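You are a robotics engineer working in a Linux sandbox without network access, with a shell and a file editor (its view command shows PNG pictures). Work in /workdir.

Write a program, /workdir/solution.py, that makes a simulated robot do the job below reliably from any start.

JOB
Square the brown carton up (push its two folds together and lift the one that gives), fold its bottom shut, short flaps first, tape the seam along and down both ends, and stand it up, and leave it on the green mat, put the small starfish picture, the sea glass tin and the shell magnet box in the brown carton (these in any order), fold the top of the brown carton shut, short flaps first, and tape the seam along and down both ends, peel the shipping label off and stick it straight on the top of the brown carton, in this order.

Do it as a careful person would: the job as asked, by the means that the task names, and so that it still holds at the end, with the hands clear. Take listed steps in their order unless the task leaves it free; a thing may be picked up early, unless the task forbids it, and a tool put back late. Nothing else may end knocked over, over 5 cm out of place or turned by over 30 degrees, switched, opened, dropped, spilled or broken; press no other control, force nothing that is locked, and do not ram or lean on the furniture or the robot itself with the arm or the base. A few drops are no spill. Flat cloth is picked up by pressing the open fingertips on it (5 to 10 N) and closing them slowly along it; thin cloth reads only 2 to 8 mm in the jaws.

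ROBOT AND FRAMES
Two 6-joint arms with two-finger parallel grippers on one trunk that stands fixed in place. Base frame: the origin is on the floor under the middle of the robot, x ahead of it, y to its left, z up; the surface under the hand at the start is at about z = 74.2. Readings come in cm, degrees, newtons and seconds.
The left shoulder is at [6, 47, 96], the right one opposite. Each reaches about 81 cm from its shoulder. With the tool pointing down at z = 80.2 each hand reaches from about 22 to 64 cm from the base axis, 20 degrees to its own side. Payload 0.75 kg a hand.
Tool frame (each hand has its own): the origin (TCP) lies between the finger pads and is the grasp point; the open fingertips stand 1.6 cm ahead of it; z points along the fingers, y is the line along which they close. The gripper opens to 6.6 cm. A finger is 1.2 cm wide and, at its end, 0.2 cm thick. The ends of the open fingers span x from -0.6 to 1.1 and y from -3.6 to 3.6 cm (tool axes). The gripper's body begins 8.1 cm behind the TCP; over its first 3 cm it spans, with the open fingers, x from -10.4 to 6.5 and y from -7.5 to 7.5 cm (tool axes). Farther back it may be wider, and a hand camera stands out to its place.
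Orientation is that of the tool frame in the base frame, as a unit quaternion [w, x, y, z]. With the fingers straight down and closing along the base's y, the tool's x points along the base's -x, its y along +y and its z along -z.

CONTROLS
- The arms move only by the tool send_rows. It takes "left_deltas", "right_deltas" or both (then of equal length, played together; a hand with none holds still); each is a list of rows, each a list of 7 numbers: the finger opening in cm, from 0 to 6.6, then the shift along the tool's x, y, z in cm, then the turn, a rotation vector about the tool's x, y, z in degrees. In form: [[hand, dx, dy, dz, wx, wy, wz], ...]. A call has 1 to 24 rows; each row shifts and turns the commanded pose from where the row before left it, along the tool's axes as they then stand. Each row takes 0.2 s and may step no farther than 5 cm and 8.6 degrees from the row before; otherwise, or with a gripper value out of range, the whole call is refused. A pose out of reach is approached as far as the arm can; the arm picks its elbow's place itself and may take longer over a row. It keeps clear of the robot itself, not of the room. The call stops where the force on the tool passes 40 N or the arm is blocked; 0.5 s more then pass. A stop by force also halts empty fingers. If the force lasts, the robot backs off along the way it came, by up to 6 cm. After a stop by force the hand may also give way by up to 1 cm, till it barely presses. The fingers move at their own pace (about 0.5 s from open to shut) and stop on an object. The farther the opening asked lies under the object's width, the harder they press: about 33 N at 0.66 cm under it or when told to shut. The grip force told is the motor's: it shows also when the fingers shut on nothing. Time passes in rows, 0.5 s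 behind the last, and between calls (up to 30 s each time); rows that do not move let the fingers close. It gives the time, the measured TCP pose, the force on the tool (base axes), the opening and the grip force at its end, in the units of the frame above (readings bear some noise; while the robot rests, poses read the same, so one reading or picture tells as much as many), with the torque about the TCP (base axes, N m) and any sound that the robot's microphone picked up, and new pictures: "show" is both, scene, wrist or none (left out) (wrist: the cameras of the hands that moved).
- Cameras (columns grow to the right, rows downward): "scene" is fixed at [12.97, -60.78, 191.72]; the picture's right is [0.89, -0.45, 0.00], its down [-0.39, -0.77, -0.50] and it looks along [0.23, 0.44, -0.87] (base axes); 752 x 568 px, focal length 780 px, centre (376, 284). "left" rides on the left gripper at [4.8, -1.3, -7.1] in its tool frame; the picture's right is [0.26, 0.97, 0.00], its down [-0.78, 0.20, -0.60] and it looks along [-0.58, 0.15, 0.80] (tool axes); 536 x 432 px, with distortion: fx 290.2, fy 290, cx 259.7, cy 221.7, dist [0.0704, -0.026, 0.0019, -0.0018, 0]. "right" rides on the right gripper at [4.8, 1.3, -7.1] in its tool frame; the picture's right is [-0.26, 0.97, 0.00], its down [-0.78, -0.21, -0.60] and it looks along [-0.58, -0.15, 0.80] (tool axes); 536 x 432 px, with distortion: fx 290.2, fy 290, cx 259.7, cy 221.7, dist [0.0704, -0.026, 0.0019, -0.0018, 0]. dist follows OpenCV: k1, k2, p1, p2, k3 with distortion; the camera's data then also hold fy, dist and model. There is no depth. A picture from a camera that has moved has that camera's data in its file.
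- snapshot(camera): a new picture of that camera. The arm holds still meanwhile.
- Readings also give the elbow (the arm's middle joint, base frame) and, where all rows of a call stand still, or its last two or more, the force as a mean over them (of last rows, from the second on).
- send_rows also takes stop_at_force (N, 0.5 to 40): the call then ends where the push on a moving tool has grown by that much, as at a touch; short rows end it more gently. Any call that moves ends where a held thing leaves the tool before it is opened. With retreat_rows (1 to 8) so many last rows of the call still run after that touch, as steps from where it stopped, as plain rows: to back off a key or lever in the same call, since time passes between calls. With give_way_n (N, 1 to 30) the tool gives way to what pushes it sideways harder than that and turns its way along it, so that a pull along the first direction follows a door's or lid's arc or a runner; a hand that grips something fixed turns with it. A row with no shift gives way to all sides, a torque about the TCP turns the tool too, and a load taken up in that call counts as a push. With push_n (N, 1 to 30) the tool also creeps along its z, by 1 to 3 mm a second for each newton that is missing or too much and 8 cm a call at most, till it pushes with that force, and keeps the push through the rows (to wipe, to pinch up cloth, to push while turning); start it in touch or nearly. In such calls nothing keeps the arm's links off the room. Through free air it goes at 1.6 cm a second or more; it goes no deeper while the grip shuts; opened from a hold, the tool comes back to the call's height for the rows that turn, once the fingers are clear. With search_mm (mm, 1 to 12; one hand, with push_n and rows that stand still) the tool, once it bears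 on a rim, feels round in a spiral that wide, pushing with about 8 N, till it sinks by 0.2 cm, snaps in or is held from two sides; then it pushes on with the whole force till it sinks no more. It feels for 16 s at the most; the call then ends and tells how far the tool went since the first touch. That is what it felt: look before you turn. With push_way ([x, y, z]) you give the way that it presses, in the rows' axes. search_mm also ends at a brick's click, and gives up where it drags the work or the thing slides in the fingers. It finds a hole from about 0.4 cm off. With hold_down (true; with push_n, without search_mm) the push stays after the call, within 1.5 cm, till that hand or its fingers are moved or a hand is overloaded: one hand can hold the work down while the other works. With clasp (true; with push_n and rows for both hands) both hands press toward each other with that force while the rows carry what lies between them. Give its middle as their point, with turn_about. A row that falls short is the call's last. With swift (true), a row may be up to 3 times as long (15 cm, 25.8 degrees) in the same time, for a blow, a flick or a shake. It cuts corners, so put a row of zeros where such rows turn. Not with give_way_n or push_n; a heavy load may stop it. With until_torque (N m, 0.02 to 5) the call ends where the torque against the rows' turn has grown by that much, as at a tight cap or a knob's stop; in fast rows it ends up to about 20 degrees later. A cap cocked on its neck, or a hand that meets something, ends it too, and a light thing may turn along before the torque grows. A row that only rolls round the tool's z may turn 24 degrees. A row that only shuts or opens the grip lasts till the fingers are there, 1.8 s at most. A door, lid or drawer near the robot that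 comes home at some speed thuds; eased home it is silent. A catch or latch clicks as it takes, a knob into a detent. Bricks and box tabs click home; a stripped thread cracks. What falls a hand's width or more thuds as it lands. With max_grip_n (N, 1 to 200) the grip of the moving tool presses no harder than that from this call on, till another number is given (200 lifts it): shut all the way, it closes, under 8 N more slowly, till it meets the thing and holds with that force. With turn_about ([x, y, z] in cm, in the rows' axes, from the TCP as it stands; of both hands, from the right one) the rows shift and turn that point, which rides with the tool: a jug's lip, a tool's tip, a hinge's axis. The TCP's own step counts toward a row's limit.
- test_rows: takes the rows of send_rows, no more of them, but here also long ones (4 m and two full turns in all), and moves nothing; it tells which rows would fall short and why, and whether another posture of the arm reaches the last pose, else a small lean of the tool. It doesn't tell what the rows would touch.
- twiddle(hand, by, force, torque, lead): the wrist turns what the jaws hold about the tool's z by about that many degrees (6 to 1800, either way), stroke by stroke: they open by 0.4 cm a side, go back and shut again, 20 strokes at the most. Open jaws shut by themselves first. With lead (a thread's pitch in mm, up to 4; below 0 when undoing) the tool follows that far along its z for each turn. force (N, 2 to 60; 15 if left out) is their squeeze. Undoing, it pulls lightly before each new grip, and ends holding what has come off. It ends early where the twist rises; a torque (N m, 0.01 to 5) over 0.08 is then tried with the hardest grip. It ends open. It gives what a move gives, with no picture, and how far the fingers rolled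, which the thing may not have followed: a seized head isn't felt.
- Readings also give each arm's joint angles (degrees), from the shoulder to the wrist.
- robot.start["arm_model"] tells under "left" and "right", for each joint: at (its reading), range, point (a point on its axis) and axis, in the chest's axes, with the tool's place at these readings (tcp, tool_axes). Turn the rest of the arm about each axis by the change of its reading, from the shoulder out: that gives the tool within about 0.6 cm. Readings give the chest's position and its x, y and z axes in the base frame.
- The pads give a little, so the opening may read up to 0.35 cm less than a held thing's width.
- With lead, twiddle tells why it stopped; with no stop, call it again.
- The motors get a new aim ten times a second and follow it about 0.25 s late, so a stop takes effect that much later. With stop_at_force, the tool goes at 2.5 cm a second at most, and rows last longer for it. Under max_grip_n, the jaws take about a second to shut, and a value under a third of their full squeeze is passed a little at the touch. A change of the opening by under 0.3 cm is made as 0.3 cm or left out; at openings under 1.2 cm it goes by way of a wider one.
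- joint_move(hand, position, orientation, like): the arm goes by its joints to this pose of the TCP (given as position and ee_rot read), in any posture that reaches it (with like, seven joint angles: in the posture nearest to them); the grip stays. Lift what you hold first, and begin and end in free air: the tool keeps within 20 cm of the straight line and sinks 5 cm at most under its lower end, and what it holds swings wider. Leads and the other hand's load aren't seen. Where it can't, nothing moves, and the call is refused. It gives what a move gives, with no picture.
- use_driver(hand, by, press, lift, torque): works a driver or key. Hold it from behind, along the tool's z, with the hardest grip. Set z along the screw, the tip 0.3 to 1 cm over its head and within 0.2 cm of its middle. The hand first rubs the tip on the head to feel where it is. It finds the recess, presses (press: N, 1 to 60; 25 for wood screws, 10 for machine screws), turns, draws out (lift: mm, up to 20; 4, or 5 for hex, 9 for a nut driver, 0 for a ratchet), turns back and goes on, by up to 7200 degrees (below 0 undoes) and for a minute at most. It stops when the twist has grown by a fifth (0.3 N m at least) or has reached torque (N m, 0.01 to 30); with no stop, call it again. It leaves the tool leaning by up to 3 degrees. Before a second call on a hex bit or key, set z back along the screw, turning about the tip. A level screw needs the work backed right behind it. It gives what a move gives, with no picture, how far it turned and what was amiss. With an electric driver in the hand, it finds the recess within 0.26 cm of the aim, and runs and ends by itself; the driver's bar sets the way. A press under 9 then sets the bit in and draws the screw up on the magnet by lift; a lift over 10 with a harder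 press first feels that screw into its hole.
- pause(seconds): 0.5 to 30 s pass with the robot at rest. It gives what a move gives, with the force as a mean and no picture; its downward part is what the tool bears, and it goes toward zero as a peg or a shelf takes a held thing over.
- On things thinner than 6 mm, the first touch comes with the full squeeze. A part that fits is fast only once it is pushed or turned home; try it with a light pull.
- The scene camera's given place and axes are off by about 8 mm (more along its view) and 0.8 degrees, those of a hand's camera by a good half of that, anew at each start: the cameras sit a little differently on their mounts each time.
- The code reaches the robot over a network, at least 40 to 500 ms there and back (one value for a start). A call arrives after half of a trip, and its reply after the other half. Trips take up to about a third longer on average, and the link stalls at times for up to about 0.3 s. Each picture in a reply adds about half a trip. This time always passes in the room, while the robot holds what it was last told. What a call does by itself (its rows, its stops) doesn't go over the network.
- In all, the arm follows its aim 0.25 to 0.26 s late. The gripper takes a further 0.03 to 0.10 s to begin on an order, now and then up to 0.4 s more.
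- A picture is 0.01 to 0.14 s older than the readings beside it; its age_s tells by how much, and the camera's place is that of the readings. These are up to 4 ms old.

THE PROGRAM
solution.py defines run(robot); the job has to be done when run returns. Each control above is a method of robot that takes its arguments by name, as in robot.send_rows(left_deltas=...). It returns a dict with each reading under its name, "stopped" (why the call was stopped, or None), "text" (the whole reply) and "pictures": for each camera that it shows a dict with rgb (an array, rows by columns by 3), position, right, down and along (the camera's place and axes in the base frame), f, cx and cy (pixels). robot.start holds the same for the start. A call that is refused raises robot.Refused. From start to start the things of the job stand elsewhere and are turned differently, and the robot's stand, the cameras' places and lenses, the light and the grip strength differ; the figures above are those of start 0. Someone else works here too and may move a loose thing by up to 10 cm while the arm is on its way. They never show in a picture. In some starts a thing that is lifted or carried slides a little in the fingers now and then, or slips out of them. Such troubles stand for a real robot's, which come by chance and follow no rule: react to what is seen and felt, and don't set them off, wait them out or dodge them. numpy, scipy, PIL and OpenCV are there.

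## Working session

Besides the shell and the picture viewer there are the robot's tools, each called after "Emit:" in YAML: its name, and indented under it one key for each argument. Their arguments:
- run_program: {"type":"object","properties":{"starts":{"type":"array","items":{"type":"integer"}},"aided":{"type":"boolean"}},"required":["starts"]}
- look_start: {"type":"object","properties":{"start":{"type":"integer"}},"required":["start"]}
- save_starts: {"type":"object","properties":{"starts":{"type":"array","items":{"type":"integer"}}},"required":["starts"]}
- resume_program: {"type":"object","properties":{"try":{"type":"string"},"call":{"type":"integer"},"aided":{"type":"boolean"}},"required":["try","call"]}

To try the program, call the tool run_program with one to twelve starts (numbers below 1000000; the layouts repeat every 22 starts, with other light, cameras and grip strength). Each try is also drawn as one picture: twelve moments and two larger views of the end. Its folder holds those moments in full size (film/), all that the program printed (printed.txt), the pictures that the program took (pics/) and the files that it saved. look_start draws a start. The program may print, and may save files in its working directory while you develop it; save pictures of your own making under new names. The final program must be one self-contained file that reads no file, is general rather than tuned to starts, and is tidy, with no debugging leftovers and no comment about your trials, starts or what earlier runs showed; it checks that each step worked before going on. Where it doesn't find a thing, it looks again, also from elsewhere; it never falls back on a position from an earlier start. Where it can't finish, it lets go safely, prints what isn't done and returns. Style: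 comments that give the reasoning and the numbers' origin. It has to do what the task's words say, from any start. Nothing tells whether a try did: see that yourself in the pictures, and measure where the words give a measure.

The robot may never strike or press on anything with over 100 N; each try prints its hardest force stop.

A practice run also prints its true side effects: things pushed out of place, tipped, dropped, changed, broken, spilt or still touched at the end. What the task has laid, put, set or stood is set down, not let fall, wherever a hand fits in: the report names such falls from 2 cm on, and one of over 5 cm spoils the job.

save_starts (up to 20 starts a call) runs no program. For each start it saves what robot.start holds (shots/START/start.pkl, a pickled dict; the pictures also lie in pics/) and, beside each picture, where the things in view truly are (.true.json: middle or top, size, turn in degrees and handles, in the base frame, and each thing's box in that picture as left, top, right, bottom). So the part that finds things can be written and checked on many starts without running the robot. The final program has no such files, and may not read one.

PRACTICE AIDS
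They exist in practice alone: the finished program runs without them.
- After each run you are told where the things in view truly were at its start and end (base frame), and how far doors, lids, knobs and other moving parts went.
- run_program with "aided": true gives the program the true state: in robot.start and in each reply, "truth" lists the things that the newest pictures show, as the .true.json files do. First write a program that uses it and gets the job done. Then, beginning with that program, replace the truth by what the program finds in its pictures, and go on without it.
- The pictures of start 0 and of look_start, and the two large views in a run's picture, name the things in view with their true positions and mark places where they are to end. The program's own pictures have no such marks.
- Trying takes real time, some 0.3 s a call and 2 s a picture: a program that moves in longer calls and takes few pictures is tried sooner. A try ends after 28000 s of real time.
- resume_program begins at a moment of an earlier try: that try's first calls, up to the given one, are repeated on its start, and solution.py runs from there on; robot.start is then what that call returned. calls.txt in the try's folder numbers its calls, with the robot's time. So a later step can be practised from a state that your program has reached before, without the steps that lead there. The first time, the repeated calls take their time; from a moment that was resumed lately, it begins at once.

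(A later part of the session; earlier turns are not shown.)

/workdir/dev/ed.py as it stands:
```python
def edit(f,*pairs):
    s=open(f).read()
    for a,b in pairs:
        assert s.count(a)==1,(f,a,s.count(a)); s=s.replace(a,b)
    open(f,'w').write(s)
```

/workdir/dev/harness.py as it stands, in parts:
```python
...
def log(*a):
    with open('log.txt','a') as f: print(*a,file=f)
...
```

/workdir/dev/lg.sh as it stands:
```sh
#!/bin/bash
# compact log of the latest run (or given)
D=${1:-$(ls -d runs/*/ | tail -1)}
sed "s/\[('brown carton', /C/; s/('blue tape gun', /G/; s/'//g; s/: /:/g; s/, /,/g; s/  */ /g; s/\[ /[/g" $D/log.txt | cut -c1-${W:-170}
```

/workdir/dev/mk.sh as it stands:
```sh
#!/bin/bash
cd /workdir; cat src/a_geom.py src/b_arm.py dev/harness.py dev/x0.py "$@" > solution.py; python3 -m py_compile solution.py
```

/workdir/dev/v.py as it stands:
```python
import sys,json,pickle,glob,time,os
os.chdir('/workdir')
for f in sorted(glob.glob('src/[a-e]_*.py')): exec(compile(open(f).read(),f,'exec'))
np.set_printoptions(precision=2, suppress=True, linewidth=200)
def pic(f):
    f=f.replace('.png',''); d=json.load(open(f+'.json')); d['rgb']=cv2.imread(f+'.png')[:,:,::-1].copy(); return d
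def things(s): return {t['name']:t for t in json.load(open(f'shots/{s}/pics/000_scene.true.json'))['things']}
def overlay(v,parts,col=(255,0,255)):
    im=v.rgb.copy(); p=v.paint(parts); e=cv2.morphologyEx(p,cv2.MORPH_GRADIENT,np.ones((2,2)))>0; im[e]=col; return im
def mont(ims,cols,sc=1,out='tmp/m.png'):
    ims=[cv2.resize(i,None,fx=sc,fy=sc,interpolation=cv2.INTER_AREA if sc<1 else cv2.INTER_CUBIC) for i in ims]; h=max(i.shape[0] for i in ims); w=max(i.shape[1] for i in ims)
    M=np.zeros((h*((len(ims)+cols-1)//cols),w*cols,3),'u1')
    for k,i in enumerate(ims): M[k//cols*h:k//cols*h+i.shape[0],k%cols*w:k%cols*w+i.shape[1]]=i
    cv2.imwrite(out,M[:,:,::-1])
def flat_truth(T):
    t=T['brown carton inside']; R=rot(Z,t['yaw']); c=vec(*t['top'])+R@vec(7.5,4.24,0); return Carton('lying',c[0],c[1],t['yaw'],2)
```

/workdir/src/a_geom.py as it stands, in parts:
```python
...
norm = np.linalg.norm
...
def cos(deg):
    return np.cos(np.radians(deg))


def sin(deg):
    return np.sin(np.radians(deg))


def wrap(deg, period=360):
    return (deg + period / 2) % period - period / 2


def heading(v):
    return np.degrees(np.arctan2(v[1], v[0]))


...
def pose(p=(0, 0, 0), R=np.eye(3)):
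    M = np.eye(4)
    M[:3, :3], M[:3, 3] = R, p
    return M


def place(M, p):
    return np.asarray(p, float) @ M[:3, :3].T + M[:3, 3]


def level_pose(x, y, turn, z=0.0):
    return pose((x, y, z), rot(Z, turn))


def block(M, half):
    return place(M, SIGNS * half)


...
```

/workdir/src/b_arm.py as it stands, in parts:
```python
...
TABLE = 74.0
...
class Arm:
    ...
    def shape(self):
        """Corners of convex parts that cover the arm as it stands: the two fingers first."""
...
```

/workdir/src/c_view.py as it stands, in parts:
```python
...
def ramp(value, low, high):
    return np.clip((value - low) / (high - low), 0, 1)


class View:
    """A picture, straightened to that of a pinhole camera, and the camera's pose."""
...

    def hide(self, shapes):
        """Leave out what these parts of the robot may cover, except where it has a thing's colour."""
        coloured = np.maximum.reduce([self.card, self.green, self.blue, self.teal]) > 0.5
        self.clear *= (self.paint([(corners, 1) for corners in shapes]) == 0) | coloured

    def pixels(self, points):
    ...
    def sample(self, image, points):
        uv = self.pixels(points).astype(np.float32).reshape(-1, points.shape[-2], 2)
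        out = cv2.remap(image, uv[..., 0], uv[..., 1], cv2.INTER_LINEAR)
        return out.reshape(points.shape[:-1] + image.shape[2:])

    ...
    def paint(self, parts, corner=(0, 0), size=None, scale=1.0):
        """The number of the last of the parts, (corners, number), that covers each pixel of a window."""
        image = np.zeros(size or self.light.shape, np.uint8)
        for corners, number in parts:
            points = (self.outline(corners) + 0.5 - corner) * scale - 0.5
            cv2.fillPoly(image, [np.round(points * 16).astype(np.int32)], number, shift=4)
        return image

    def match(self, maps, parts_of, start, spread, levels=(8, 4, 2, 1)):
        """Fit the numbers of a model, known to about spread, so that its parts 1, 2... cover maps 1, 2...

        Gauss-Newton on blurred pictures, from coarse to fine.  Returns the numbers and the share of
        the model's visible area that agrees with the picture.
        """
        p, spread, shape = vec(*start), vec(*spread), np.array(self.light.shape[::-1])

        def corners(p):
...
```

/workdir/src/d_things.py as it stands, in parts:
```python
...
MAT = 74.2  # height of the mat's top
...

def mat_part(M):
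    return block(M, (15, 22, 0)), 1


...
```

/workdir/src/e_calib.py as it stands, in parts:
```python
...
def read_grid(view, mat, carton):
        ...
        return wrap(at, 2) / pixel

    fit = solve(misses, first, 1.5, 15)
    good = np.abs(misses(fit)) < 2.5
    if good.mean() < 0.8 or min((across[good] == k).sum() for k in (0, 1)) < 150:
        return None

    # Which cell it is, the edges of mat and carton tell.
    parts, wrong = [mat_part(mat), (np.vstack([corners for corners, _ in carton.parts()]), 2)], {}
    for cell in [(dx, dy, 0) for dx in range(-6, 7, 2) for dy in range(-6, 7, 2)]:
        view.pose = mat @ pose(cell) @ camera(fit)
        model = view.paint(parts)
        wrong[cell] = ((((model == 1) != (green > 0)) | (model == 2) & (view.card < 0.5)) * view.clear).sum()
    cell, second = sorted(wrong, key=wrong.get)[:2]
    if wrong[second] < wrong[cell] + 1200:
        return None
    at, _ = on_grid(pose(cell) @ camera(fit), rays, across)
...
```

```bash
cd /workdir; cat > tmp/t4.py <<'E'
exec(open('/workdir/dev/v.py').read())
ims=[]
for s in (7,10,12):
    rec,tr=pickle.load(open(f'runs/040_start{s}/rec.pkl','rb'))
    if s==7: print([(r[0][:8],r[1][0]) for r in rec])
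    for n in ('shipping label','blue tape gun','shell magnet box'):
        r=[r for r in rec if r[0]==n][0]; v=View(r[2]); ims.append(v.rgb)
    print(s,[(k,t.get('centre'),t.get('yaw')) for k,t in tr.items() if k in('label feeder','shipping label','blue tape gun')], [k for k in tr if 'centre' in tr[k] and 'now' not in tr[k]])
mont(ims,3,0.8)
E
python3 tmp/t4.py; python3 - <<'E'
import json,numpy as np,glob
for s in range(20):
    T={}
    for f in glob.glob(f'/workdir/shots/{s}/pics/*.true.json'): T.update({t['name']:t for t in json.load(open(f))['things']})
    g=lambda n:(*T[n]['centre'][:2],T[n].get('yaw')) if n in T else None
    print(s,T['green mat']['top'][0],'feed',g('label feeder'),'pic',g('small starfish picture'),'tin',g('sea glass tin'),'mag',g('shell magnet box'),[ (k,g(k)) for k in T if 'gun' in k])
E
```

```text
[('mat', 'l'), ('mat', 'l'), ('mat', 'l'), ('small st', 'l'), ('small st', 'l'), ('sea glas', 'l'), ('sea glas', 'l'), ('shell ma', 'l'), ('shell ma', 'l'), ('label', 'l'), ('mat', 'r'), ('mat', 'r'), ('mat', 'r'), ('mat', 'r'), ('mat', 'r'), ('mat', 'r'), ('mat', 'r'), ('mat', 'r'), ('gun', 'r')]
0 42.8 feed None pic (30.9, 25.2, -174.0) tin (45.2, 34.5, -127.0) mag (35.5, 41.8, -58.0) []
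1 42.8 feed None pic (38.2, 24.7, 41.0) tin (32.6, 38.0, 125.0) mag (48.2, 39.5, 144.0) []
2 42.8 feed None pic (28.4, 34.5, 99.0) tin (62.3, 43.6, 47.0) mag (41.6, 31.8, -44.0) []
3 42.8 feed (69.6, 25.3, -105.0) pic (28.0, 27.9, 35.0) tin (40.2, 39.9, -37.0) mag (47.4, 26.9, 166.0) []
4 42.8 feed None pic (35.3, 29.3, 162.0) tin None mag (38.1, 39.6, -152.0) []
5 42.8 feed (60.6, 27.8, -101.0) pic (40.9, 28.7, 2.0) tin (27.8, 43.6, -18.0) mag (45.3, 38.6, -61.0) []
6 42.8 feed (62.4, 27.1, -117.0) pic (34.2, 30.6, -16.0) tin (32.0, 41.7, 108.0) mag (52.8, 41.6, -60.0) []
7 47.8 feed (69.8, 19.1, -74.0) pic (34.0, 24.7, -88.0) tin (33.1, 36.7, 51.0) mag (43.6, 24.9, -105.0) []
8 42.8 feed None pic (38.7, 35.8, 94.0) tin (28.2, 27.5, 57.0) mag (54.1, 34.1, 95.0) []
9 37.8 feed (50.8, 29.3, -91.0) pic (23.9, 28.3, 3.0) tin (33.1, 40.5, 101.0) mag (52.8, 42.5, 115.0) []
10 47.8 feed (62.6, 26.0, -97.0) pic (47.0, 25.7, -17.0) tin (65.1, 40.3, 73.0) mag (38.4, 36.3, 125.0) []
11 47.8 feed None pic (49.4, 43.0, -138.0) tin (40.4, 26.8, -147.0) mag (51.3, 27.5, -33.0) []
12 47.8 feed None pic (50.7, 25.1, -150.0) tin (33.8, 22.3, -131.0) mag (48.9, 42.4, -93.0) []
13 37.8 feed (57.0, 30.4, -97.0) pic (36.7, 28.8, 48.0) tin (24.5, 46.6, 160.0) mag (37.8, 42.9, 3.0) []
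14 42.8 feed None pic (26.0, 40.8, 90.0) tin (29.5, 30.0, -157.0) mag (58.7, 40.2, -13.0) []
15 47.8 feed (60.1, 27.3, -56.0) pic (44.9, 22.7, -11.0) tin (34.0, 24.7, -68.0) mag (43.9, 32.1, 165.0) []
16 47.8 feed (60.9, 26.1, -86.0) pic (46.1, 23.8, -167.0) tin (30.5, 36.9, -88.0) mag (45.3, 34.6, -84.0) []
17 47.8 feed None pic (65.2, 37.0, -107.0) tin (31.9, 31.3, -121.0) mag (50.1, 37.3, 76.0) []
18 42.8 feed None pic (39.5, 33.1, -62.0) tin (40.5, 45.2, 135.0) mag (28.1, 31.2, 142.0) []
19 42.8 feed (60.7, 31.3, -81.0) pic (43.0, 29.3, -148.0) tin (34.6, 41.6, 145.0) mag (29.5, 25.5, 100.0) []Traceback (most recent call last):
  File "/workdir/tmp/t4.py", line 7, in <module>
    r=[r for r in rec if r[0]==n][0]; v=View(r[2]); ims.append(v.rgb)
      ~~~~~~~~~~~~~~~~~~~~~~~~~~~^^^
IndexError: list index out of range
```

View /workdir/tmp/m.png

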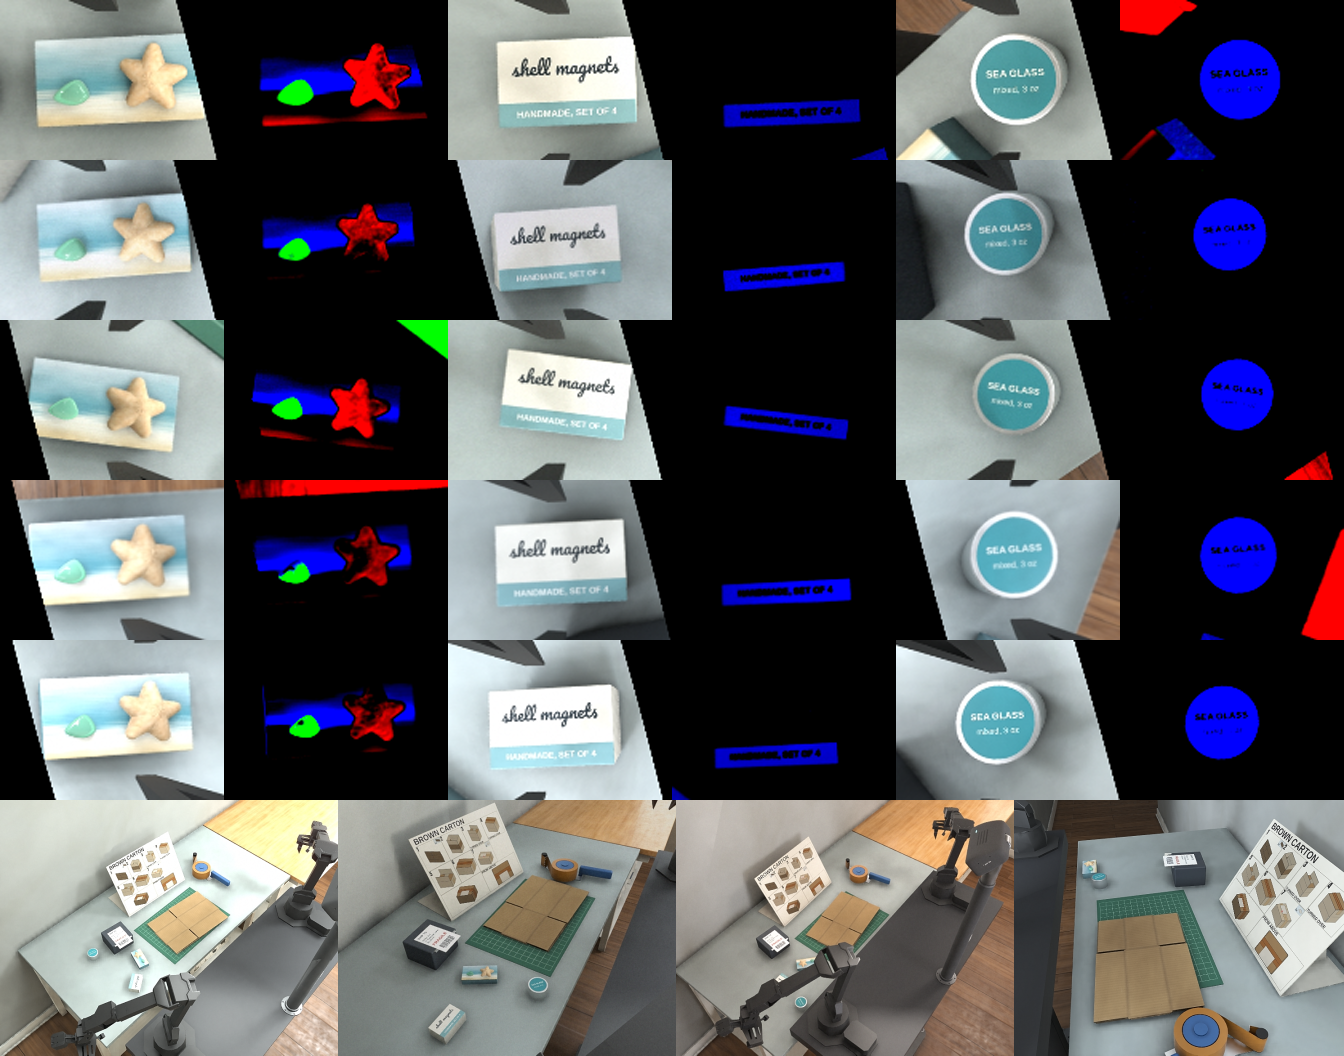

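```bash
cd /workdir; cat > tmp/t4.py <<'E'
exec(open('/workdir/dev/v.py').read())
ims=[]
for s in (7,10,12,14):
    rec,tr=pickle.load(open(f'runs/040_start{s}/rec.pkl','rb'))
    for n in ('label','gun'):
        for r in [r for r in rec if r[0]==n][:1]:
            v=View(r[2]); ims.append(v.rgb); t=tr['shipping label' if n=='label' else 'blue tape gun']
            M=level_pose(*t['centre'][:2],t['yaw'],t['centre'][2]+(0 if n=='label' else 2.5)); h=(13,10.5) if n=='label' else (20,16)
            g=np.stack(np.meshgrid(np.linspace(-h[0],h[0],536),np.linspace(h[1],-h[1],432),[0.]),-1)[:,:,0]; ims.append(v.sample(v.rgb,place(M,g)))
    print(s,[(k,t.get('centre'),t.get('yaw')) for k,t in tr.items() if k in('label feeder','shipping label','blue tape gun')])
mont(ims,4,0.6)
E
python3 tmp/t4.py
```

```text
7 [('shipping label', [67.3, 18.4, 81.5], -74.0), ('label feeder', [69.8, 19.1, 77.7], -74.0), ('blue tape gun', [49.0, -42.3, 76.9], 17.0)]
10 [('shipping label', [60.0, 26.4, 81.5], -97.0), ('label feeder', [62.6, 26.0, 77.7], -97.0), ('blue tape gun', [61.7, -42.3, 76.9], 0.0)]
12 [('shipping label', [66.1, 23.4, 81.5], -88.0), ('blue tape gun', [45.9, -39.4, 76.9], 8.0), ('label feeder', [68.7, 23.5, 77.7], -88.0)]
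14 [('shipping label', [58.2, 28.5, 81.5], -95.0), ('blue tape gun', [44.3, -39.7, 76.9], 13.0), ('label feeder', [60.8, 28.2, 77.7], -95.0)]
```

View /workdir/tmp/m.png

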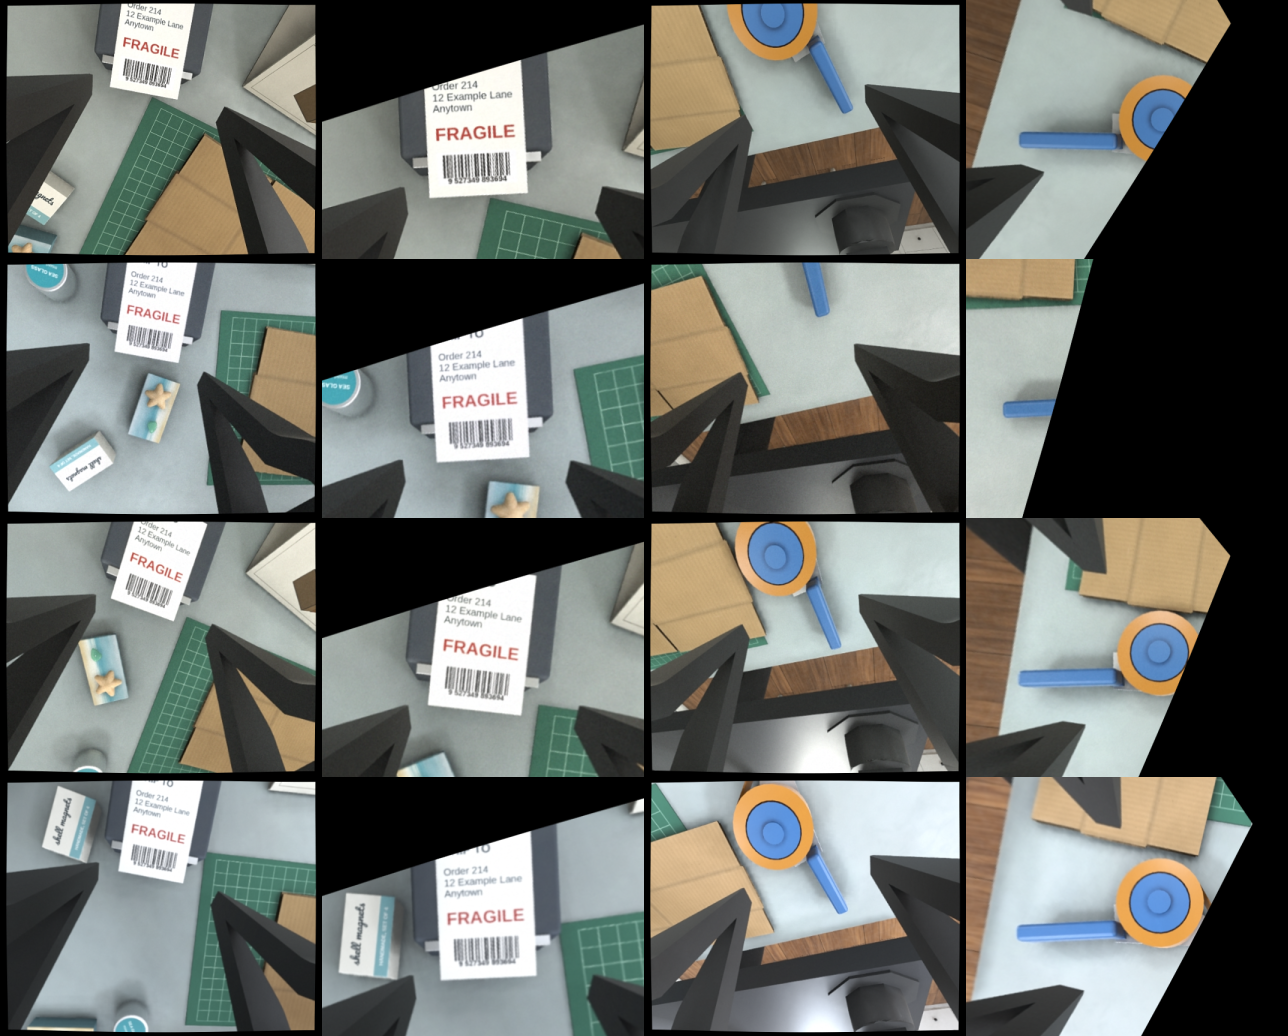

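```bash
cd /workdir; for r in 027 028 029; do echo "== $r"; W=150 dev/lg.sh runs/${r}_start7 | sed 's/C\[.*//' | tail -32 | head -34; done; awk '/^def run/{p=1} p' runs/028_start7/solution.py | head -24
```

```text
== 027
 lb:58 lw:87 rb:63 
3 l[32.4 -2.2 102.3] e[0.1 0. -1.1] F[0 -1 0] g0.0 r[48.4 -14.8 102.8] e[-0.1 -0.1 -0.7] F[-5 -3 -1] g0.0
left {1:np.float64(-14.566733797484908),-1:np.float64(-15.157542868467004)}
right {1:np.float64(11.066534420619348),-1:np.float64(48.35303973875972)}
== 028
 lb:58 lw:87 rb:63 
3 l[32.5 -2.2 102.2] e[0.1 0. -1.2] F[-1 0 -1] g0.0 r[48.4 -14.8 102.8] e[-0.1 -0.1 -0.7] F[-5 -3 -1] g0.0
left {1:np.float64(17.602683980352253),-1:np.float64(32.663281016840074)}
right {1:np.float64(18.025026004055775),-1:np.float64(47.76581370037107)}
== ckpt prelong call 11
12 l[45.3 -1.5 98.6] e[0.1 0.3 0.4] F[-4 6 0] g0.0 r[35. -16.6 98.3] e[-0.1 -0.1 0.5] F[-3 -3 0] g0.0
 lb:58 lw:88 rb:63 
13 l[45.6 -1.8 98.6] e[0.9 0.8 0.4] F[1 9 0] g0.0 r[35.4 -15.9 98.2] e[-0.4 -0.2 0.3] F[-7 -8 0] g0.0
 bb:5 fb:4 lb:58 lw:90 rb:63 
14 l[46.2 -1.4 98.6] e[2.2 1.9 0.5] F[4 16 1] g0.0 r[35.8 -15.4 97.8] e[-0.5 -0.4 0.1] F[-12 -13 0] g0.0
 bb:5 fb:5 lb:58 lw:90 rb:63 
15 l[47.2 -1.2 98.6] e[3.7 2.9 0.9] F[8 18 1] g0.0 r[36.3 -14.8 97.4] e[-0.6 -0.5 0. ] F[-16 -18 3] g0.0
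 bb:5 fb:5 ft:-3 lb:58 lw:90 rb:63 
16 l[48.4 -0.7 98.6] e[5.6 4.4 1.6] F[11 20 6] g0.0 r[36.9 -13.7 96.7] e[-0.7 -0.5 0. ] F[-18 -20 4] g0.0
 bb:5 bt:4 fb:5 ft:-5 lb:58 lw:90 rb:63 
17 STOP stopped in row 3 (left hand):the arm was blocked (hand on something outside); the commanded pose is now the measured one
17 l[49.5 -0.2 98.6] e[7.3 5.6 2.6] F[2 0 3] g0.0 r[37.4 -13.1 95.6] e[-0.8 -0.7 -0. ] F[-2 -1 -1] g0.0
 bb:5 bt:5 fb:4 lb:58 lw:90 rb:63 
== 029
 lb:58 lw:87 rb:63 
3 l[33.9 -6.5 92.6] e[-0.2 0. -0.3] F[-1 0 3] g0.0 r[47.6 -11.9 92.7] e[0.2 -0.3 -0.2] F[1 0 4] g0.0
 lb:97 lw:87 rb:99 
4 l[34. -6.6 92.1] e[-0.1 -0.1 0. ] F[0 -1 5] g0.0 r[47.5 -11.8 92. ] e[0.1 -0.2 -0.1] F[0 -1 4] g0.0
 lb:103 lw:87 rb:108 
5 l[34. -6.6 92. ] e[-0.1 -0. -0. ] F[-1 -1 2] g0.0 r[47.3 -11.6 91.9] e[-0.1 -0. -0.2] F[1 0 3] g0.0
 lb:104 lw:87 rb:108 
6 l[33.9 -6.4 90.7] e[0. -0. -0.3] F[3 -5 4] g0.0 r[47.4 -11.7 90.8] e[-0.2 0.1 -0.1] F[-1 -1 4] g0.0
 lb:120 lw:87 rb:118 
7 l[34. -6.3 90.6] e[0.1 0.1 -0.4] F[1 -3 2] g0.0 r[47.5 -11.7 90.7] e[-0.2 0.1 -0.2] F[-2 0 4] g0.0
 lb:121 lw:87 rb:120 
8 l[33.6 -5.8 90. ] e[0.2 0.2 0.1] F[4 -7 3] g0.0 r[47.9 -12. 89.9] e[-0.2 0.2 0. ] F[-1 1 5] g0.0
 lb:129 lw:87 rb:131 
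9 l[33.6 -5.8 89.9] e[0.1 0.2 0.1] F[3 -2 1] g0.0 r[48. -12. 89.7] e[-0.1 0.1 -0.2] F[-1 2 3] g0.0
 lb:130 lw:87 rb:134 
10 l[33.1 -5.6 89.3] e[0. 0.1 0. ] F[4 -6 1] g0.0 r[48.3 -12.4 89.2] e[-0.2 -0. -0.1] F[-4 -1 4] g0.0
 lb:140 lw:87 rb:141 
11 l[33.1 -5.6 89.4] e[0. 0.1 0.1] F[4 -3 1] g0.0 r[48.4 -12.4 89.2] e[-0.1 0.1 -0.1] F[-4 1 2] g0.0
 lb:140 lw:86 rb:141 
12 l[33.1 -5.4 89.4] e[0.6 -0.1 0.6] F[10 -10 4] g0.0 r[48.6 -12.1 89.2] e[-0.4 0.7 0.4] F[-10 2 5] g0.0
 bt:2 lb:140 lw:86 rb:141 
13 l[33.1 -5.3 89.4] e[0.6 0. 0.6] F[14 -12 5] g0.0 r[48.6 -12. 89.2] e[-0.4 0.8 0.4] F[-11 4 5] g0.0
 bt:2 ft:-2 lb:139 lw:86 rb:141 
14 l[32.2 -4.9 95.5] e[0.1 0.1 -1.1] F[4 -6 1] g0.0 r[49.4 -13.3 96. ] e[-0.1 -0.2 -0.6] F[-3 -2 -1] g0.0
 lb:82 lw:87 rb:93 
15 l[29.8 -3.1 102.4] e[0.1 0.1 -1.1] F[0 0 -2] g0.0 r[51.7 -15. 103. ] e[-0.1 -0.1 -0.6] F[-4 -2 -2] g0.0
== ckpt short call 15
def run(robot):
    j=begin(robot,Job); L,R=j.arms
    for a in j.arms: a.grip=0; j.anchor(a)
    O,u,w,d,n=upright(j)
    j.go({a:shifted(a.aim,Z*5-a.side*u*2) for a in j.arms})
    j.boxes=[(pose(O-Z*4.8,axes(Z,x=u)),vec(11.5,8,12.3))]
    def P(arm,a,r=5.5,back=0.5,up=0):
        s=arm.side; m=-w*s; h=O-m*7.5
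        t=np.interp(a,(0,90),(45,40))
        z=-Z*cos(t)+(rot(Z,60 if s>0 else 0)@m)*sin(t)
        return tip_at(h+(Z*cos(a)+m*sin(a))*r+(Z*sin(a)-m*cos(a))*back+Z*up,axes(z,x=Z*sx[s]))
    sx={}
    for arm in j.arms:
        res={}
        for k in (1,-1):
            sx[arm.side]=k; res[k]=arm.posture([P(arm,a,back=b) for a,b in ((0,3),(45,0),(90,0))])[1]
        log(arm.name,res); sx[arm.side]=1 if res[1]>5 and arm is R else -1
    j.travel(R,PARK)
    for arm in j.arms: j.travel(arm,P(arm,0,back=3),then=[P(arm,a) for a in (0,45,90)],grip=0)
    j.settle(L,R); snap(j); ckpt(j,'prelong')
    for a in (0,10,20,30,45,60,75,90):
        j.go({arm:[P(arm,a)] for arm in j.arms},0.5,show='scene')
    ckpt(j,'long')
    j.go({arm:[P(arm,a) for a in (70,50,30,10)] for arm in j.arms},1,show='scene')
```

```bash
cd /workdir
python3 - <<'E'
import sys; sys.path.insert(0,'dev')
from ed import edit
edit('src/c_view.py',
('''    def hide(self, shapes):
        """Leave out what these parts of the robot may cover, except where it has a thing's colour."""
        coloured = np.maximum.reduce([self.card, self.green, self.blue, self.teal]) > 0.5
        self.clear *= (self.paint([(corners, 1) for corners in shapes]) == 0) | coloured
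''','''        self.mat = np.maximum(self.green, self.card / 2)  # under the carton there may or may not be mat
        self.dark = self.white = None

    def hide(self, shapes):
        """Leave out what these parts of the robot may cover, except where it has a thing's colour."""
        coloured = np.maximum.reduce([self.card, self.green, self.blue, self.teal]) > 0.5
        self.clear *= (self.paint([(corners, 1) for corners in shapes]) == 0) | coloured
        # Dark and white are told against the table, whose light changes across the picture.
        plain = (self.clear > 0) & ~coloured
        usual = np.percentile(self.light[plain], 65)
        table = np.where(plain & (self.light > 0.7 * usual), self.light, usual)[::8, ::8].clip(0, 255)
        table = cv2.resize(cv2.medianBlur(table.astype(np.uint8), 27), self.light.shape[::-1])
        self.dark = ramp(-self.light / table, -0.72, -0.6) * ~coloured
        self.white = ramp(self.light / table, 1.06, 1.14) * ~coloured
'''),
('''    def match(self, maps,''','''    def search(self, kind, centre, reach):
        """The level pose near centre at which a kind of thing fits best, and how well: 1 at most."""
        cell, size = 0.4, max(norm(corners[:, :2], axis=1).max() for corners, _ in kind.parts) + 1
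        ticks, half = np.arange(-reach - size, reach + size, cell), int(size / cell)
        spots = np.stack(np.meshgrid(centre[0] + ticks, centre[1] + ticks, [kind.level]), -1)[:, :, 0]
        care = self.sample(self.clear, spots)
        maps, best = [self.sample(getattr(self, name), spots) * care for name in kind.maps], (None, -np.inf)
        for turn in kind.turns:
            stencil = np.zeros((2 * half + 1, 2 * half + 1), np.uint8)
            for corners, number in kind.parts:
                outline = cv2.convexHull(np.float32(place(level_pose(0, 0, turn), corners)[:, :2] / cell + half))
                cv2.fillPoly(stencil, [np.round(outline * 16).astype(np.int32)], number, shift=4)
            near, score = cv2.dilate(stencil, np.ones((5, 5))) > 0, 0
            for k, seen in enumerate(maps):
                part = np.float32(stencil == k + 1)
                score += (cv2.filter2D(seen, -1, 2.5 * part - 0.5 * near) - cv2.filter2D(care, -1, part)) / part.sum()
            score = score[half:-half, half:-half] / len(maps)
            if score.max() > best[1]:
                x, y, _ = spots[half:-half, half:-half].reshape(-1, 3)[score.argmax()]
                best = level_pose(x, y, turn), score.max()
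        return best

    def find(self, kind, centre, reach):
        """The pose of a thing on the table near centre, or None."""
        rough, score = self.search(kind, centre, reach)
        if score < 0.35:
            return None
        fit, _ = self.match([getattr(self, name) for name in kind.maps], lambda p: kind.at(level_pose(*p)),
                            (*rough[:2, 3], heading(rough[:, 0])), (1, 1, 10), (4, 2, 1))
        return level_pose(*fit)

    def match(self, maps,'''))
edit('src/d_things.py',
('''def mat_part(M):
    return block(M, (15, 22, 0)), 1
''','''def slab(xs, ys, zs):
    return np.array([(x, y, z) for x in xs for y in ys for z in np.atleast_1d(zs)], float)


def drum(x, y, radius, zs):
    return np.array([(x + radius * cos(a), y + radius * sin(a), z) for a in range(0, 360, 15) for z in np.atleast_1d(zs)])


class Kind:
    """A thing's looks: convex parts, each numbered by the View map that it shows in, and the box round it.

    Its frame lies on the floor, so z is the height that a part has while the thing is on the table.
    """

    def __init__(self, name, level, maps, parts, extent, turns=range(0, 360, 10)):
        self.name, self.level, self.maps, self.parts, self.extent, self.turns = name, level, maps, parts, extent, turns

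    def at(self, M):
        return [(place(M, corners), number) for corners, number in self.parts]

    def bounds(self, M):
        low, high = self.extent.min(0), self.extent.max(0)
        return M @ pose((low + high) / 2), (high - low) / 2


GREEN_MAT = Kind("green mat", MAT, ["mat"], [(slab((-15, 15), (-22, 22), MAT), 1)], None, range(-30, 31, 3))
FLAT_CARTON = Kind("flat carton", 75, ["card"], [(slab((-18.7, 18.7), (-12.3, 12.3), 75), 1)], None, range(-180, 0, 3))
TIN = Kind("sea glass tin", 77.6, ["teal"], [(drum(0, 0, 2.4, 77.6), 1)], drum(0, 0, 2.7, (TABLE, 77.6)), [0])
MAGNETS = Kind("shell magnet box", 77.2, ["teal", "white"],
               [(slab((-4, 4), (-2.5, -1), 77.2), 1), (slab((-4, 4), (-1, 2.5), 77.2), 2)],
               slab((-4, 4), (-2.5, 2.5), (TABLE, 77.2)))
PICTURE = Kind("starfish picture", 76.7, ["teal", "card", "green"],
               [(slab((-4.9, 4.9), (-0.4, 1.6), 76.5), 1), (drum(2.2, 0.1, 1.6, 76.9), 2), (drum(-3, -0.7, 0.9, 76.9), 3)],
               slab((-5, 5), (-2.6, 2.6), (TABLE, 77.2)))
# x runs from the handle to the roll; the roll's axis is upright while the gun lies on the table.
GUN = Kind("tape gun", 79, ["blue", "orange"],
           [(slab((-15.35, -2.2), (-2.7, -0.7), (75.8, 77.9)), 1), (drum(3.9, 0.8, 5.4, (74.6, 79.4)), 2),
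            (drum(3.9, 0.8, 3.7, 79.6), 1)], slab((-15.5, 15.5), (-6.5, 6.5), (TABLE, 80)))
# The label's frame: its free end is at x = -5.7, and it lies on the feeder from x = -2.2 on.
FEEDER = Kind("label", 81.5, ["dark", "white"],
              [(slab((-2.2, 8.5), (-5.9, 5.9), (TABLE, 81.3)), 1), (slab((-5.7, 5.7), (-3.8, 3.8), 81.5), 2)],
              slab((-5.7, 8.6), (-6, 6), (TABLE, 81.6)))
ITEMS = (PICTURE, MAGNETS, TIN)
'''))
edit('src/e_calib.py',('mat_part(mat), (np','*GREEN_MAT.at(mat @ pose(-MAT * Z)), (np'))
E
cat > tmp/t5.py <<'E'
exec(open('/workdir/dev/v.py').read())
NAMES={'sea glass tin':TIN,'shell magnet box':MAGNETS,'small starfish picture':PICTURE,'blue tape gun':GUN,'shipping label':FEEDER}
ims=[]
for s in (7,10,12,14,2):
    rec,tr=pickle.load(open(f'runs/040_start{s}/rec.pkl','rb'))
    for tag,name,p,read,q,lean in rec:
        if tag=='mat': continue
        a=Arm(name); a.q_read=q; v=View(p); v.hide(a.shape()[:2]); out=[]; parts=[]
        for n,k in NAMES.items():
            t=tr[n]; t0=time.time(); M,sc=v.search(k,(45,34*a.side),24)
            if sc>0.15:
                d=M[:2,3]-t['centre'][:2]; out.append('%s %.2f d%.0f a%.0f'%(k.name[:5],sc,norm(d),wrap(heading(M[:,0])-t['yaw'])))
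                F=v.find(k,M[:2,3],2)
                if F is not None: parts+=k.at(F)
        print(s,tag[:8],out)
        if tag in('label','gun') or s==14: ims.append(overlay(v,parts))
mont(ims,5,0.5)
E
time timeout 300 python3 tmp/t5.py
```

```text
7 small st ['sea g 0.78 d1 a-51']
7 small st ['sea g 0.83 d1 a-51', 'starf 0.20 d12 a138']
7 sea glas ['sea g 0.69 d1 a-51', 'shell 0.27 d18 a-165', 'starf 0.15 d19 a-62']
7 sea glas ['sea g 0.75 d0 a-51', 'shell 0.32 d14 a-165', 'starf 0.24 d4 a168']
7 shell ma ['shell 0.24 d1 a5', 'starf 0.20 d16 a128']
7 shell ma ['sea g 0.29 d2 a-51', 'shell 0.29 d1 a5', 'starf 0.17 d3 a-22']
7 label ['label 0.40 d1 a94']
7 gun ['starf 0.17 d82 a-132', 'tape  0.42 d1 a3', 'label 0.15 d58 a-36']
10 small st ['label 0.17 d42 a-163']
10 small st []
10 sea glas ['sea g 0.58 d1 a-73', 'shell 0.21 d24 a125', 'label 0.21 d2 a-173']
10 sea glas ['sea g 0.56 d1 a-73', 'shell 0.31 d35 a-165']
10 shell ma ['shell 0.17 d1 a5']
10 shell ma ['shell 0.18 d0 a5', 'starf 0.23 d33 a177']
10 label ['sea g 0.39 d1 a-73', 'shell 0.29 d30 a-35', 'label 0.37 d0 a97']
10 gun ['starf 0.15 d41 a-163', 'label 0.15 d57 a-23']
12 small st ['sea g 0.47 d3 a131', 'starf 0.20 d30 a60', 'label 0.16 d45 a18']
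12 small st ['sea g 0.45 d3 a131', 'starf 0.20 d29 a60']
12 sea glas ['sea g 0.52 d1 a131', 'starf 0.15 d33 a-30']
12 sea glas ['sea g 0.46 d1 a131', 'starf 0.19 d28 a160']
12 shell ma ['starf 0.21 d35 a-160']
12 shell ma ['shell 0.18 d1 a-7', 'starf 0.18 d39 a-150']
12 label ['label 0.38 d1 a88']
12 gun ['starf 0.18 d87 a-70', 'tape  0.26 d2 a2', 'label 0.16 d60 a-32']
14 small st []
14 small st []
14 sea glas ['sea g 0.61 d1 a157']
14 sea glas ['sea g 0.67 d1 a157']
14 shell ma ['sea g 0.65 d3 a157', 'shell 0.36 d0 a3', 'starf 0.17 d20 a50', 'label 0.35 d1 a95']
14 shell ma ['shell 0.34 d0 a3', 'starf 0.22 d21 a40']
14 label ['sea g 0.31 d2 a157', 'shell 0.32 d14 a113', 'label 0.45 d0 a95']
14 gun ['starf 0.17 d99 a70', 'tape  0.46 d1 a7', 'label 0.15 d58 a-25']
2 small st []
2 small st []
2 sea glas ['sea g 0.59 d1 a-47', 'shell 0.35 d6 a-96', 'label 0.25 d2 a95']
2 sea glas ['sea g 0.51 d1 a-47', 'shell 0.24 d14 a-86']
2 shell ma []
2 shell ma []
2 label ['sea g 0.46 d2 a-47', 'shell 0.24 d23 a144', 'label 0.42 d1 a95']
2 gun ['starf 0.15 d69 a-169', 'tape  0.17 d1 a-7', 'label 0.15 d59 a-25']
real	0m53.692s
user	0m53.587s
sys	0m0.228s
```

View /workdir/tmp/m.png

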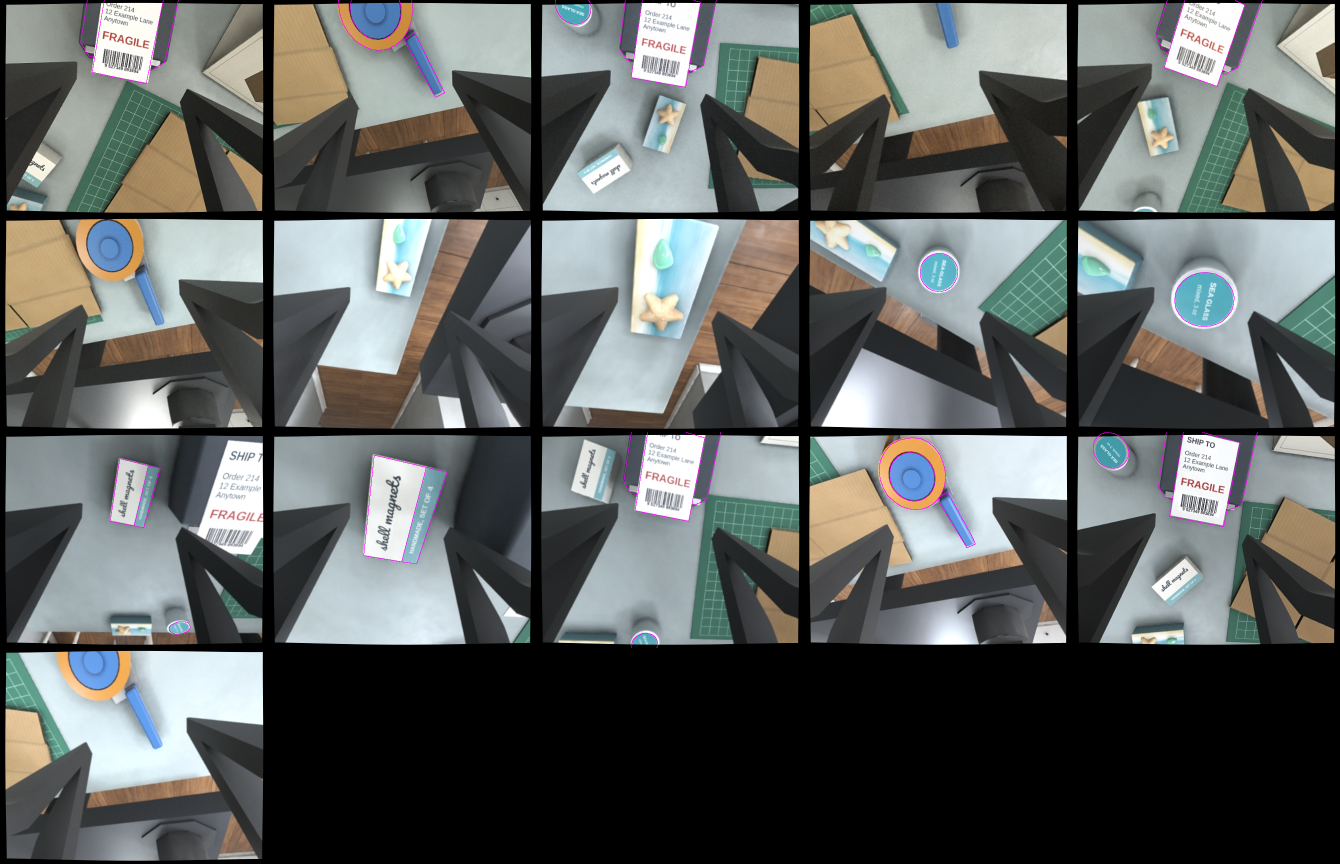

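```bash
cd /workdir; cat > tmp/t6.py <<'E'
exec(open('/workdir/dev/v.py').read())
ims=[]; AV={}
for n,z,h in (('small starfish picture',76.6,(7,5)),('shell magnet box',77.2,(7,5)),('sea glass tin',77.6,(7,5)),('label',81.5,(11.2,8))):
    acc=[]; ref=None
    for s in (12,7,10,14,2):
        rec,tr=pickle.load(open(f'runs/040_start{s}/rec.pkl','rb'))
        r=[r for r in rec if r[0]==n][0]; v=View(r[2]); t=tr['shipping label' if n=='label' else n]; M=level_pose(*t['centre'][:2],t['yaw']+(90 if n=='label' else 0),z)
        g=np.stack(np.meshgrid(np.linspace(-h[0],h[0],281),np.linspace(h[1],-h[1],201),[0.]),-1)[:,:,0]; im=v.sample(v.rgb,place(M,g)).astype('f4')
        G=cv2.GaussianBlur(np.log(im[...,0]+8),(0,0),2)
        if ref is None: ref=G; W=np.eye(2,3,dtype='f4')
        else:
            res=cv2.matchTemplate(G,ref[45:-45,45:-45],cv2.TM_CCOEFF_NORMED); y,x=np.unravel_index(res.argmax(),res.shape); W=np.float32([[1,0,x-45],[0,1,y-45]])
            m=np.zeros(G.shape,'u1'); m[40:-40,40:-50]=1
            try: _,W=cv2.findTransformECC(ref,G,W,cv2.MOTION_AFFINE,(3,100,1e-5),m)
            except Exception as e: print('fail',n,s)
        im=cv2.warpAffine(im,W,(281,201),flags=cv2.WARP_INVERSE_MAP|1); ims.append(im.astype('u1'))
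        tab=np.median(np.vstack([im[25:35,60:200].reshape(-1,3),im[-35:-25,60:200].reshape(-1,3)] if n!='label' else [im[40:160,5:12].reshape(-1,3)]),0); acc.append(im/tab*150)
    A=np.median(acc,0); AV[n]=A; B=A.clip(0,255).astype('u1').copy(); ims.append(B)
mont(ims,6,0.8)
A=AV['small starfish picture']; print('pic col x=-1',[(round(5-y/20,1),*A[y,118:122].mean(0).astype(int)) for y in range(36,170,8)])
print('star',A[100,185],'stone',A[116,80]); A=AV['shell magnet box']; print([(round(5-y/20,1),*A[y,90:190].mean(0).astype(int)) for y in range(36,170,8)]); A=AV['sea glass tin']; print(A[80:130,115:165].mean((0,1)))
A=AV['label']; print([(round(x*0.08-11.2,1),*A[70:130,x].mean(0).astype(int)) for x in range(60,200,6)],A[38,150])
E
python3 tmp/t6.py | sed 's/np.int64//g; s/[()]//g'
```

```text
fail small starfish picture 7
fail shell magnet box 10
pic col x=-1 [3.2, 148, 150, 154, 2.8, 145, 145, 147, 2.4, 132, 134, 135, 2.0, 188, 187, 189, 1.6, 206, 208, 212, 1.2, 191, 201, 209, 0.8, 185, 202, 209, 0.4, 166, 192, 201, 0.0, 145, 182, 193, -0.4, 129, 173, 188, -0.8, 126, 172, 186, -1.2, 178, 194, 198, -1.6, 231, 215, 212, -2.0, 231, 215, 211, -2.4, 231, 211, 199, -2.8, 227, 206, 207, -3.2, 111, 111, 110]
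star [147.81 164.37 174.67] stone [133.41 191.36 164.6 ]
[3.2, -9223372036854775808, -9223372036854775808, -9223372036854775808, 2.8, -9223372036854775808, -9223372036854775808, -9223372036854775808, 2.4, -9223372036854775808, -9223372036854775808, -9223372036854775808, 2.0, -9223372036854775808, -9223372036854775808, -9223372036854775808, 1.6, -9223372036854775808, -9223372036854775808, -9223372036854775808, 1.2, -9223372036854775808, -9223372036854775808, -9223372036854775808, 0.8, -9223372036854775808, -9223372036854775808, -9223372036854775808, 0.4, -9223372036854775808, -9223372036854775808, -9223372036854775808, 0.0, -9223372036854775808, -9223372036854775808, -9223372036854775808, -0.4, -9223372036854775808, -9223372036854775808, -9223372036854775808, -0.8, -9223372036854775808, -9223372036854775808, -9223372036854775808, -1.2, -9223372036854775808, -9223372036854775808, -9223372036854775808, -1.6, -9223372036854775808, -9223372036854775808, -9223372036854775808, -2.0, -9223372036854775808, -9223372036854775808, -9223372036854775808, -2.4, -9223372036854775808, -9223372036854775808, -9223372036854775808, -2.8, -9223372036854775808, -9223372036854775808, -9223372036854775808, -3.2, -9223372036854775808, -9223372036854775808, -9223372036854775808]
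[ 95.65 161.37 170.61]
[-6.4, 219, 167, 185, -5.9, 259, 179, 208, -5.4, 530, 344, 415, -5.0, 550, 357, 426, -4.5, 540, 351, 430, -4.0, 392, 256, 310, -3.5, 363, 239, 290, -3.0, 360, 237, 287, -2.6, 357, 235, 284, -2.1, 364, 252, 294, -1.6, 550, 357, 433, -1.1, 551, 357, 430, -0.6, 517, 306, 364, -0.2, 467, 257, 293, 0.3, 466, 275, 310, 0.8, 551, 357, 429, 1.3, 551, 357, 429, 1.8, 535, 347, 418, 2.2, 476, 311, 374, 2.7, 519, 337, 408, 3.2, 438, 287, 347, 3.7, 537, 349, 419, 4.2, 460, 300, 360, 4.6, -9223372036854775808, -9223372036854775808, -9223372036854775808] [164.32 111.71 144.36]/workdir/tmp/t6.py:17: RuntimeWarning: divide by zero encountered in divide
  tab=np.median(np.vstack([im[25:35,60:200].reshape(-1,3),im[-35:-25,60:200].reshape(-1,3)] if n!='label' else [im[40:160,5:12].reshape(-1,3)]),0); acc.append(im/tab*150)
/workdir/tmp/t6.py:17: RuntimeWarning: invalid value encountered in divide
  tab=np.median(np.vstack([im[25:35,60:200].reshape(-1,3),im[-35:-25,60:200].reshape(-1,3)] if n!='label' else [im[40:160,5:12].reshape(-1,3)]),0); acc.append(im/tab*150)
/workdir/tmp/t6.py:18: RuntimeWarning: invalid value encountered in cast
  A=np.median(acc,0); AV[n]=A; B=A.clip(0,255).astype('u1').copy(); ims.append(B)
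/workdir/tmp/t6.py:21: RuntimeWarning: invalid value encountered in cast
  print('star',A[100,185],'stone',A[116,80]); A=AV['shell magnet box']; print([(round(5-y/20,1),*A[y,90:190].mean(0).astype(int)) for y in range(36,170,8)]); A=AV['sea glass tin']; print(A[80:130,115:165].mean((0,1)))
/workdir/tmp/t6.py:22: RuntimeWarning: invalid value encountered in cast
  A=AV['label']; print([(round(x*0.08-11.2,1),*A[70:130,x].mean(0).astype(int)) for x in range(60,200,6)],A[38,150])
```

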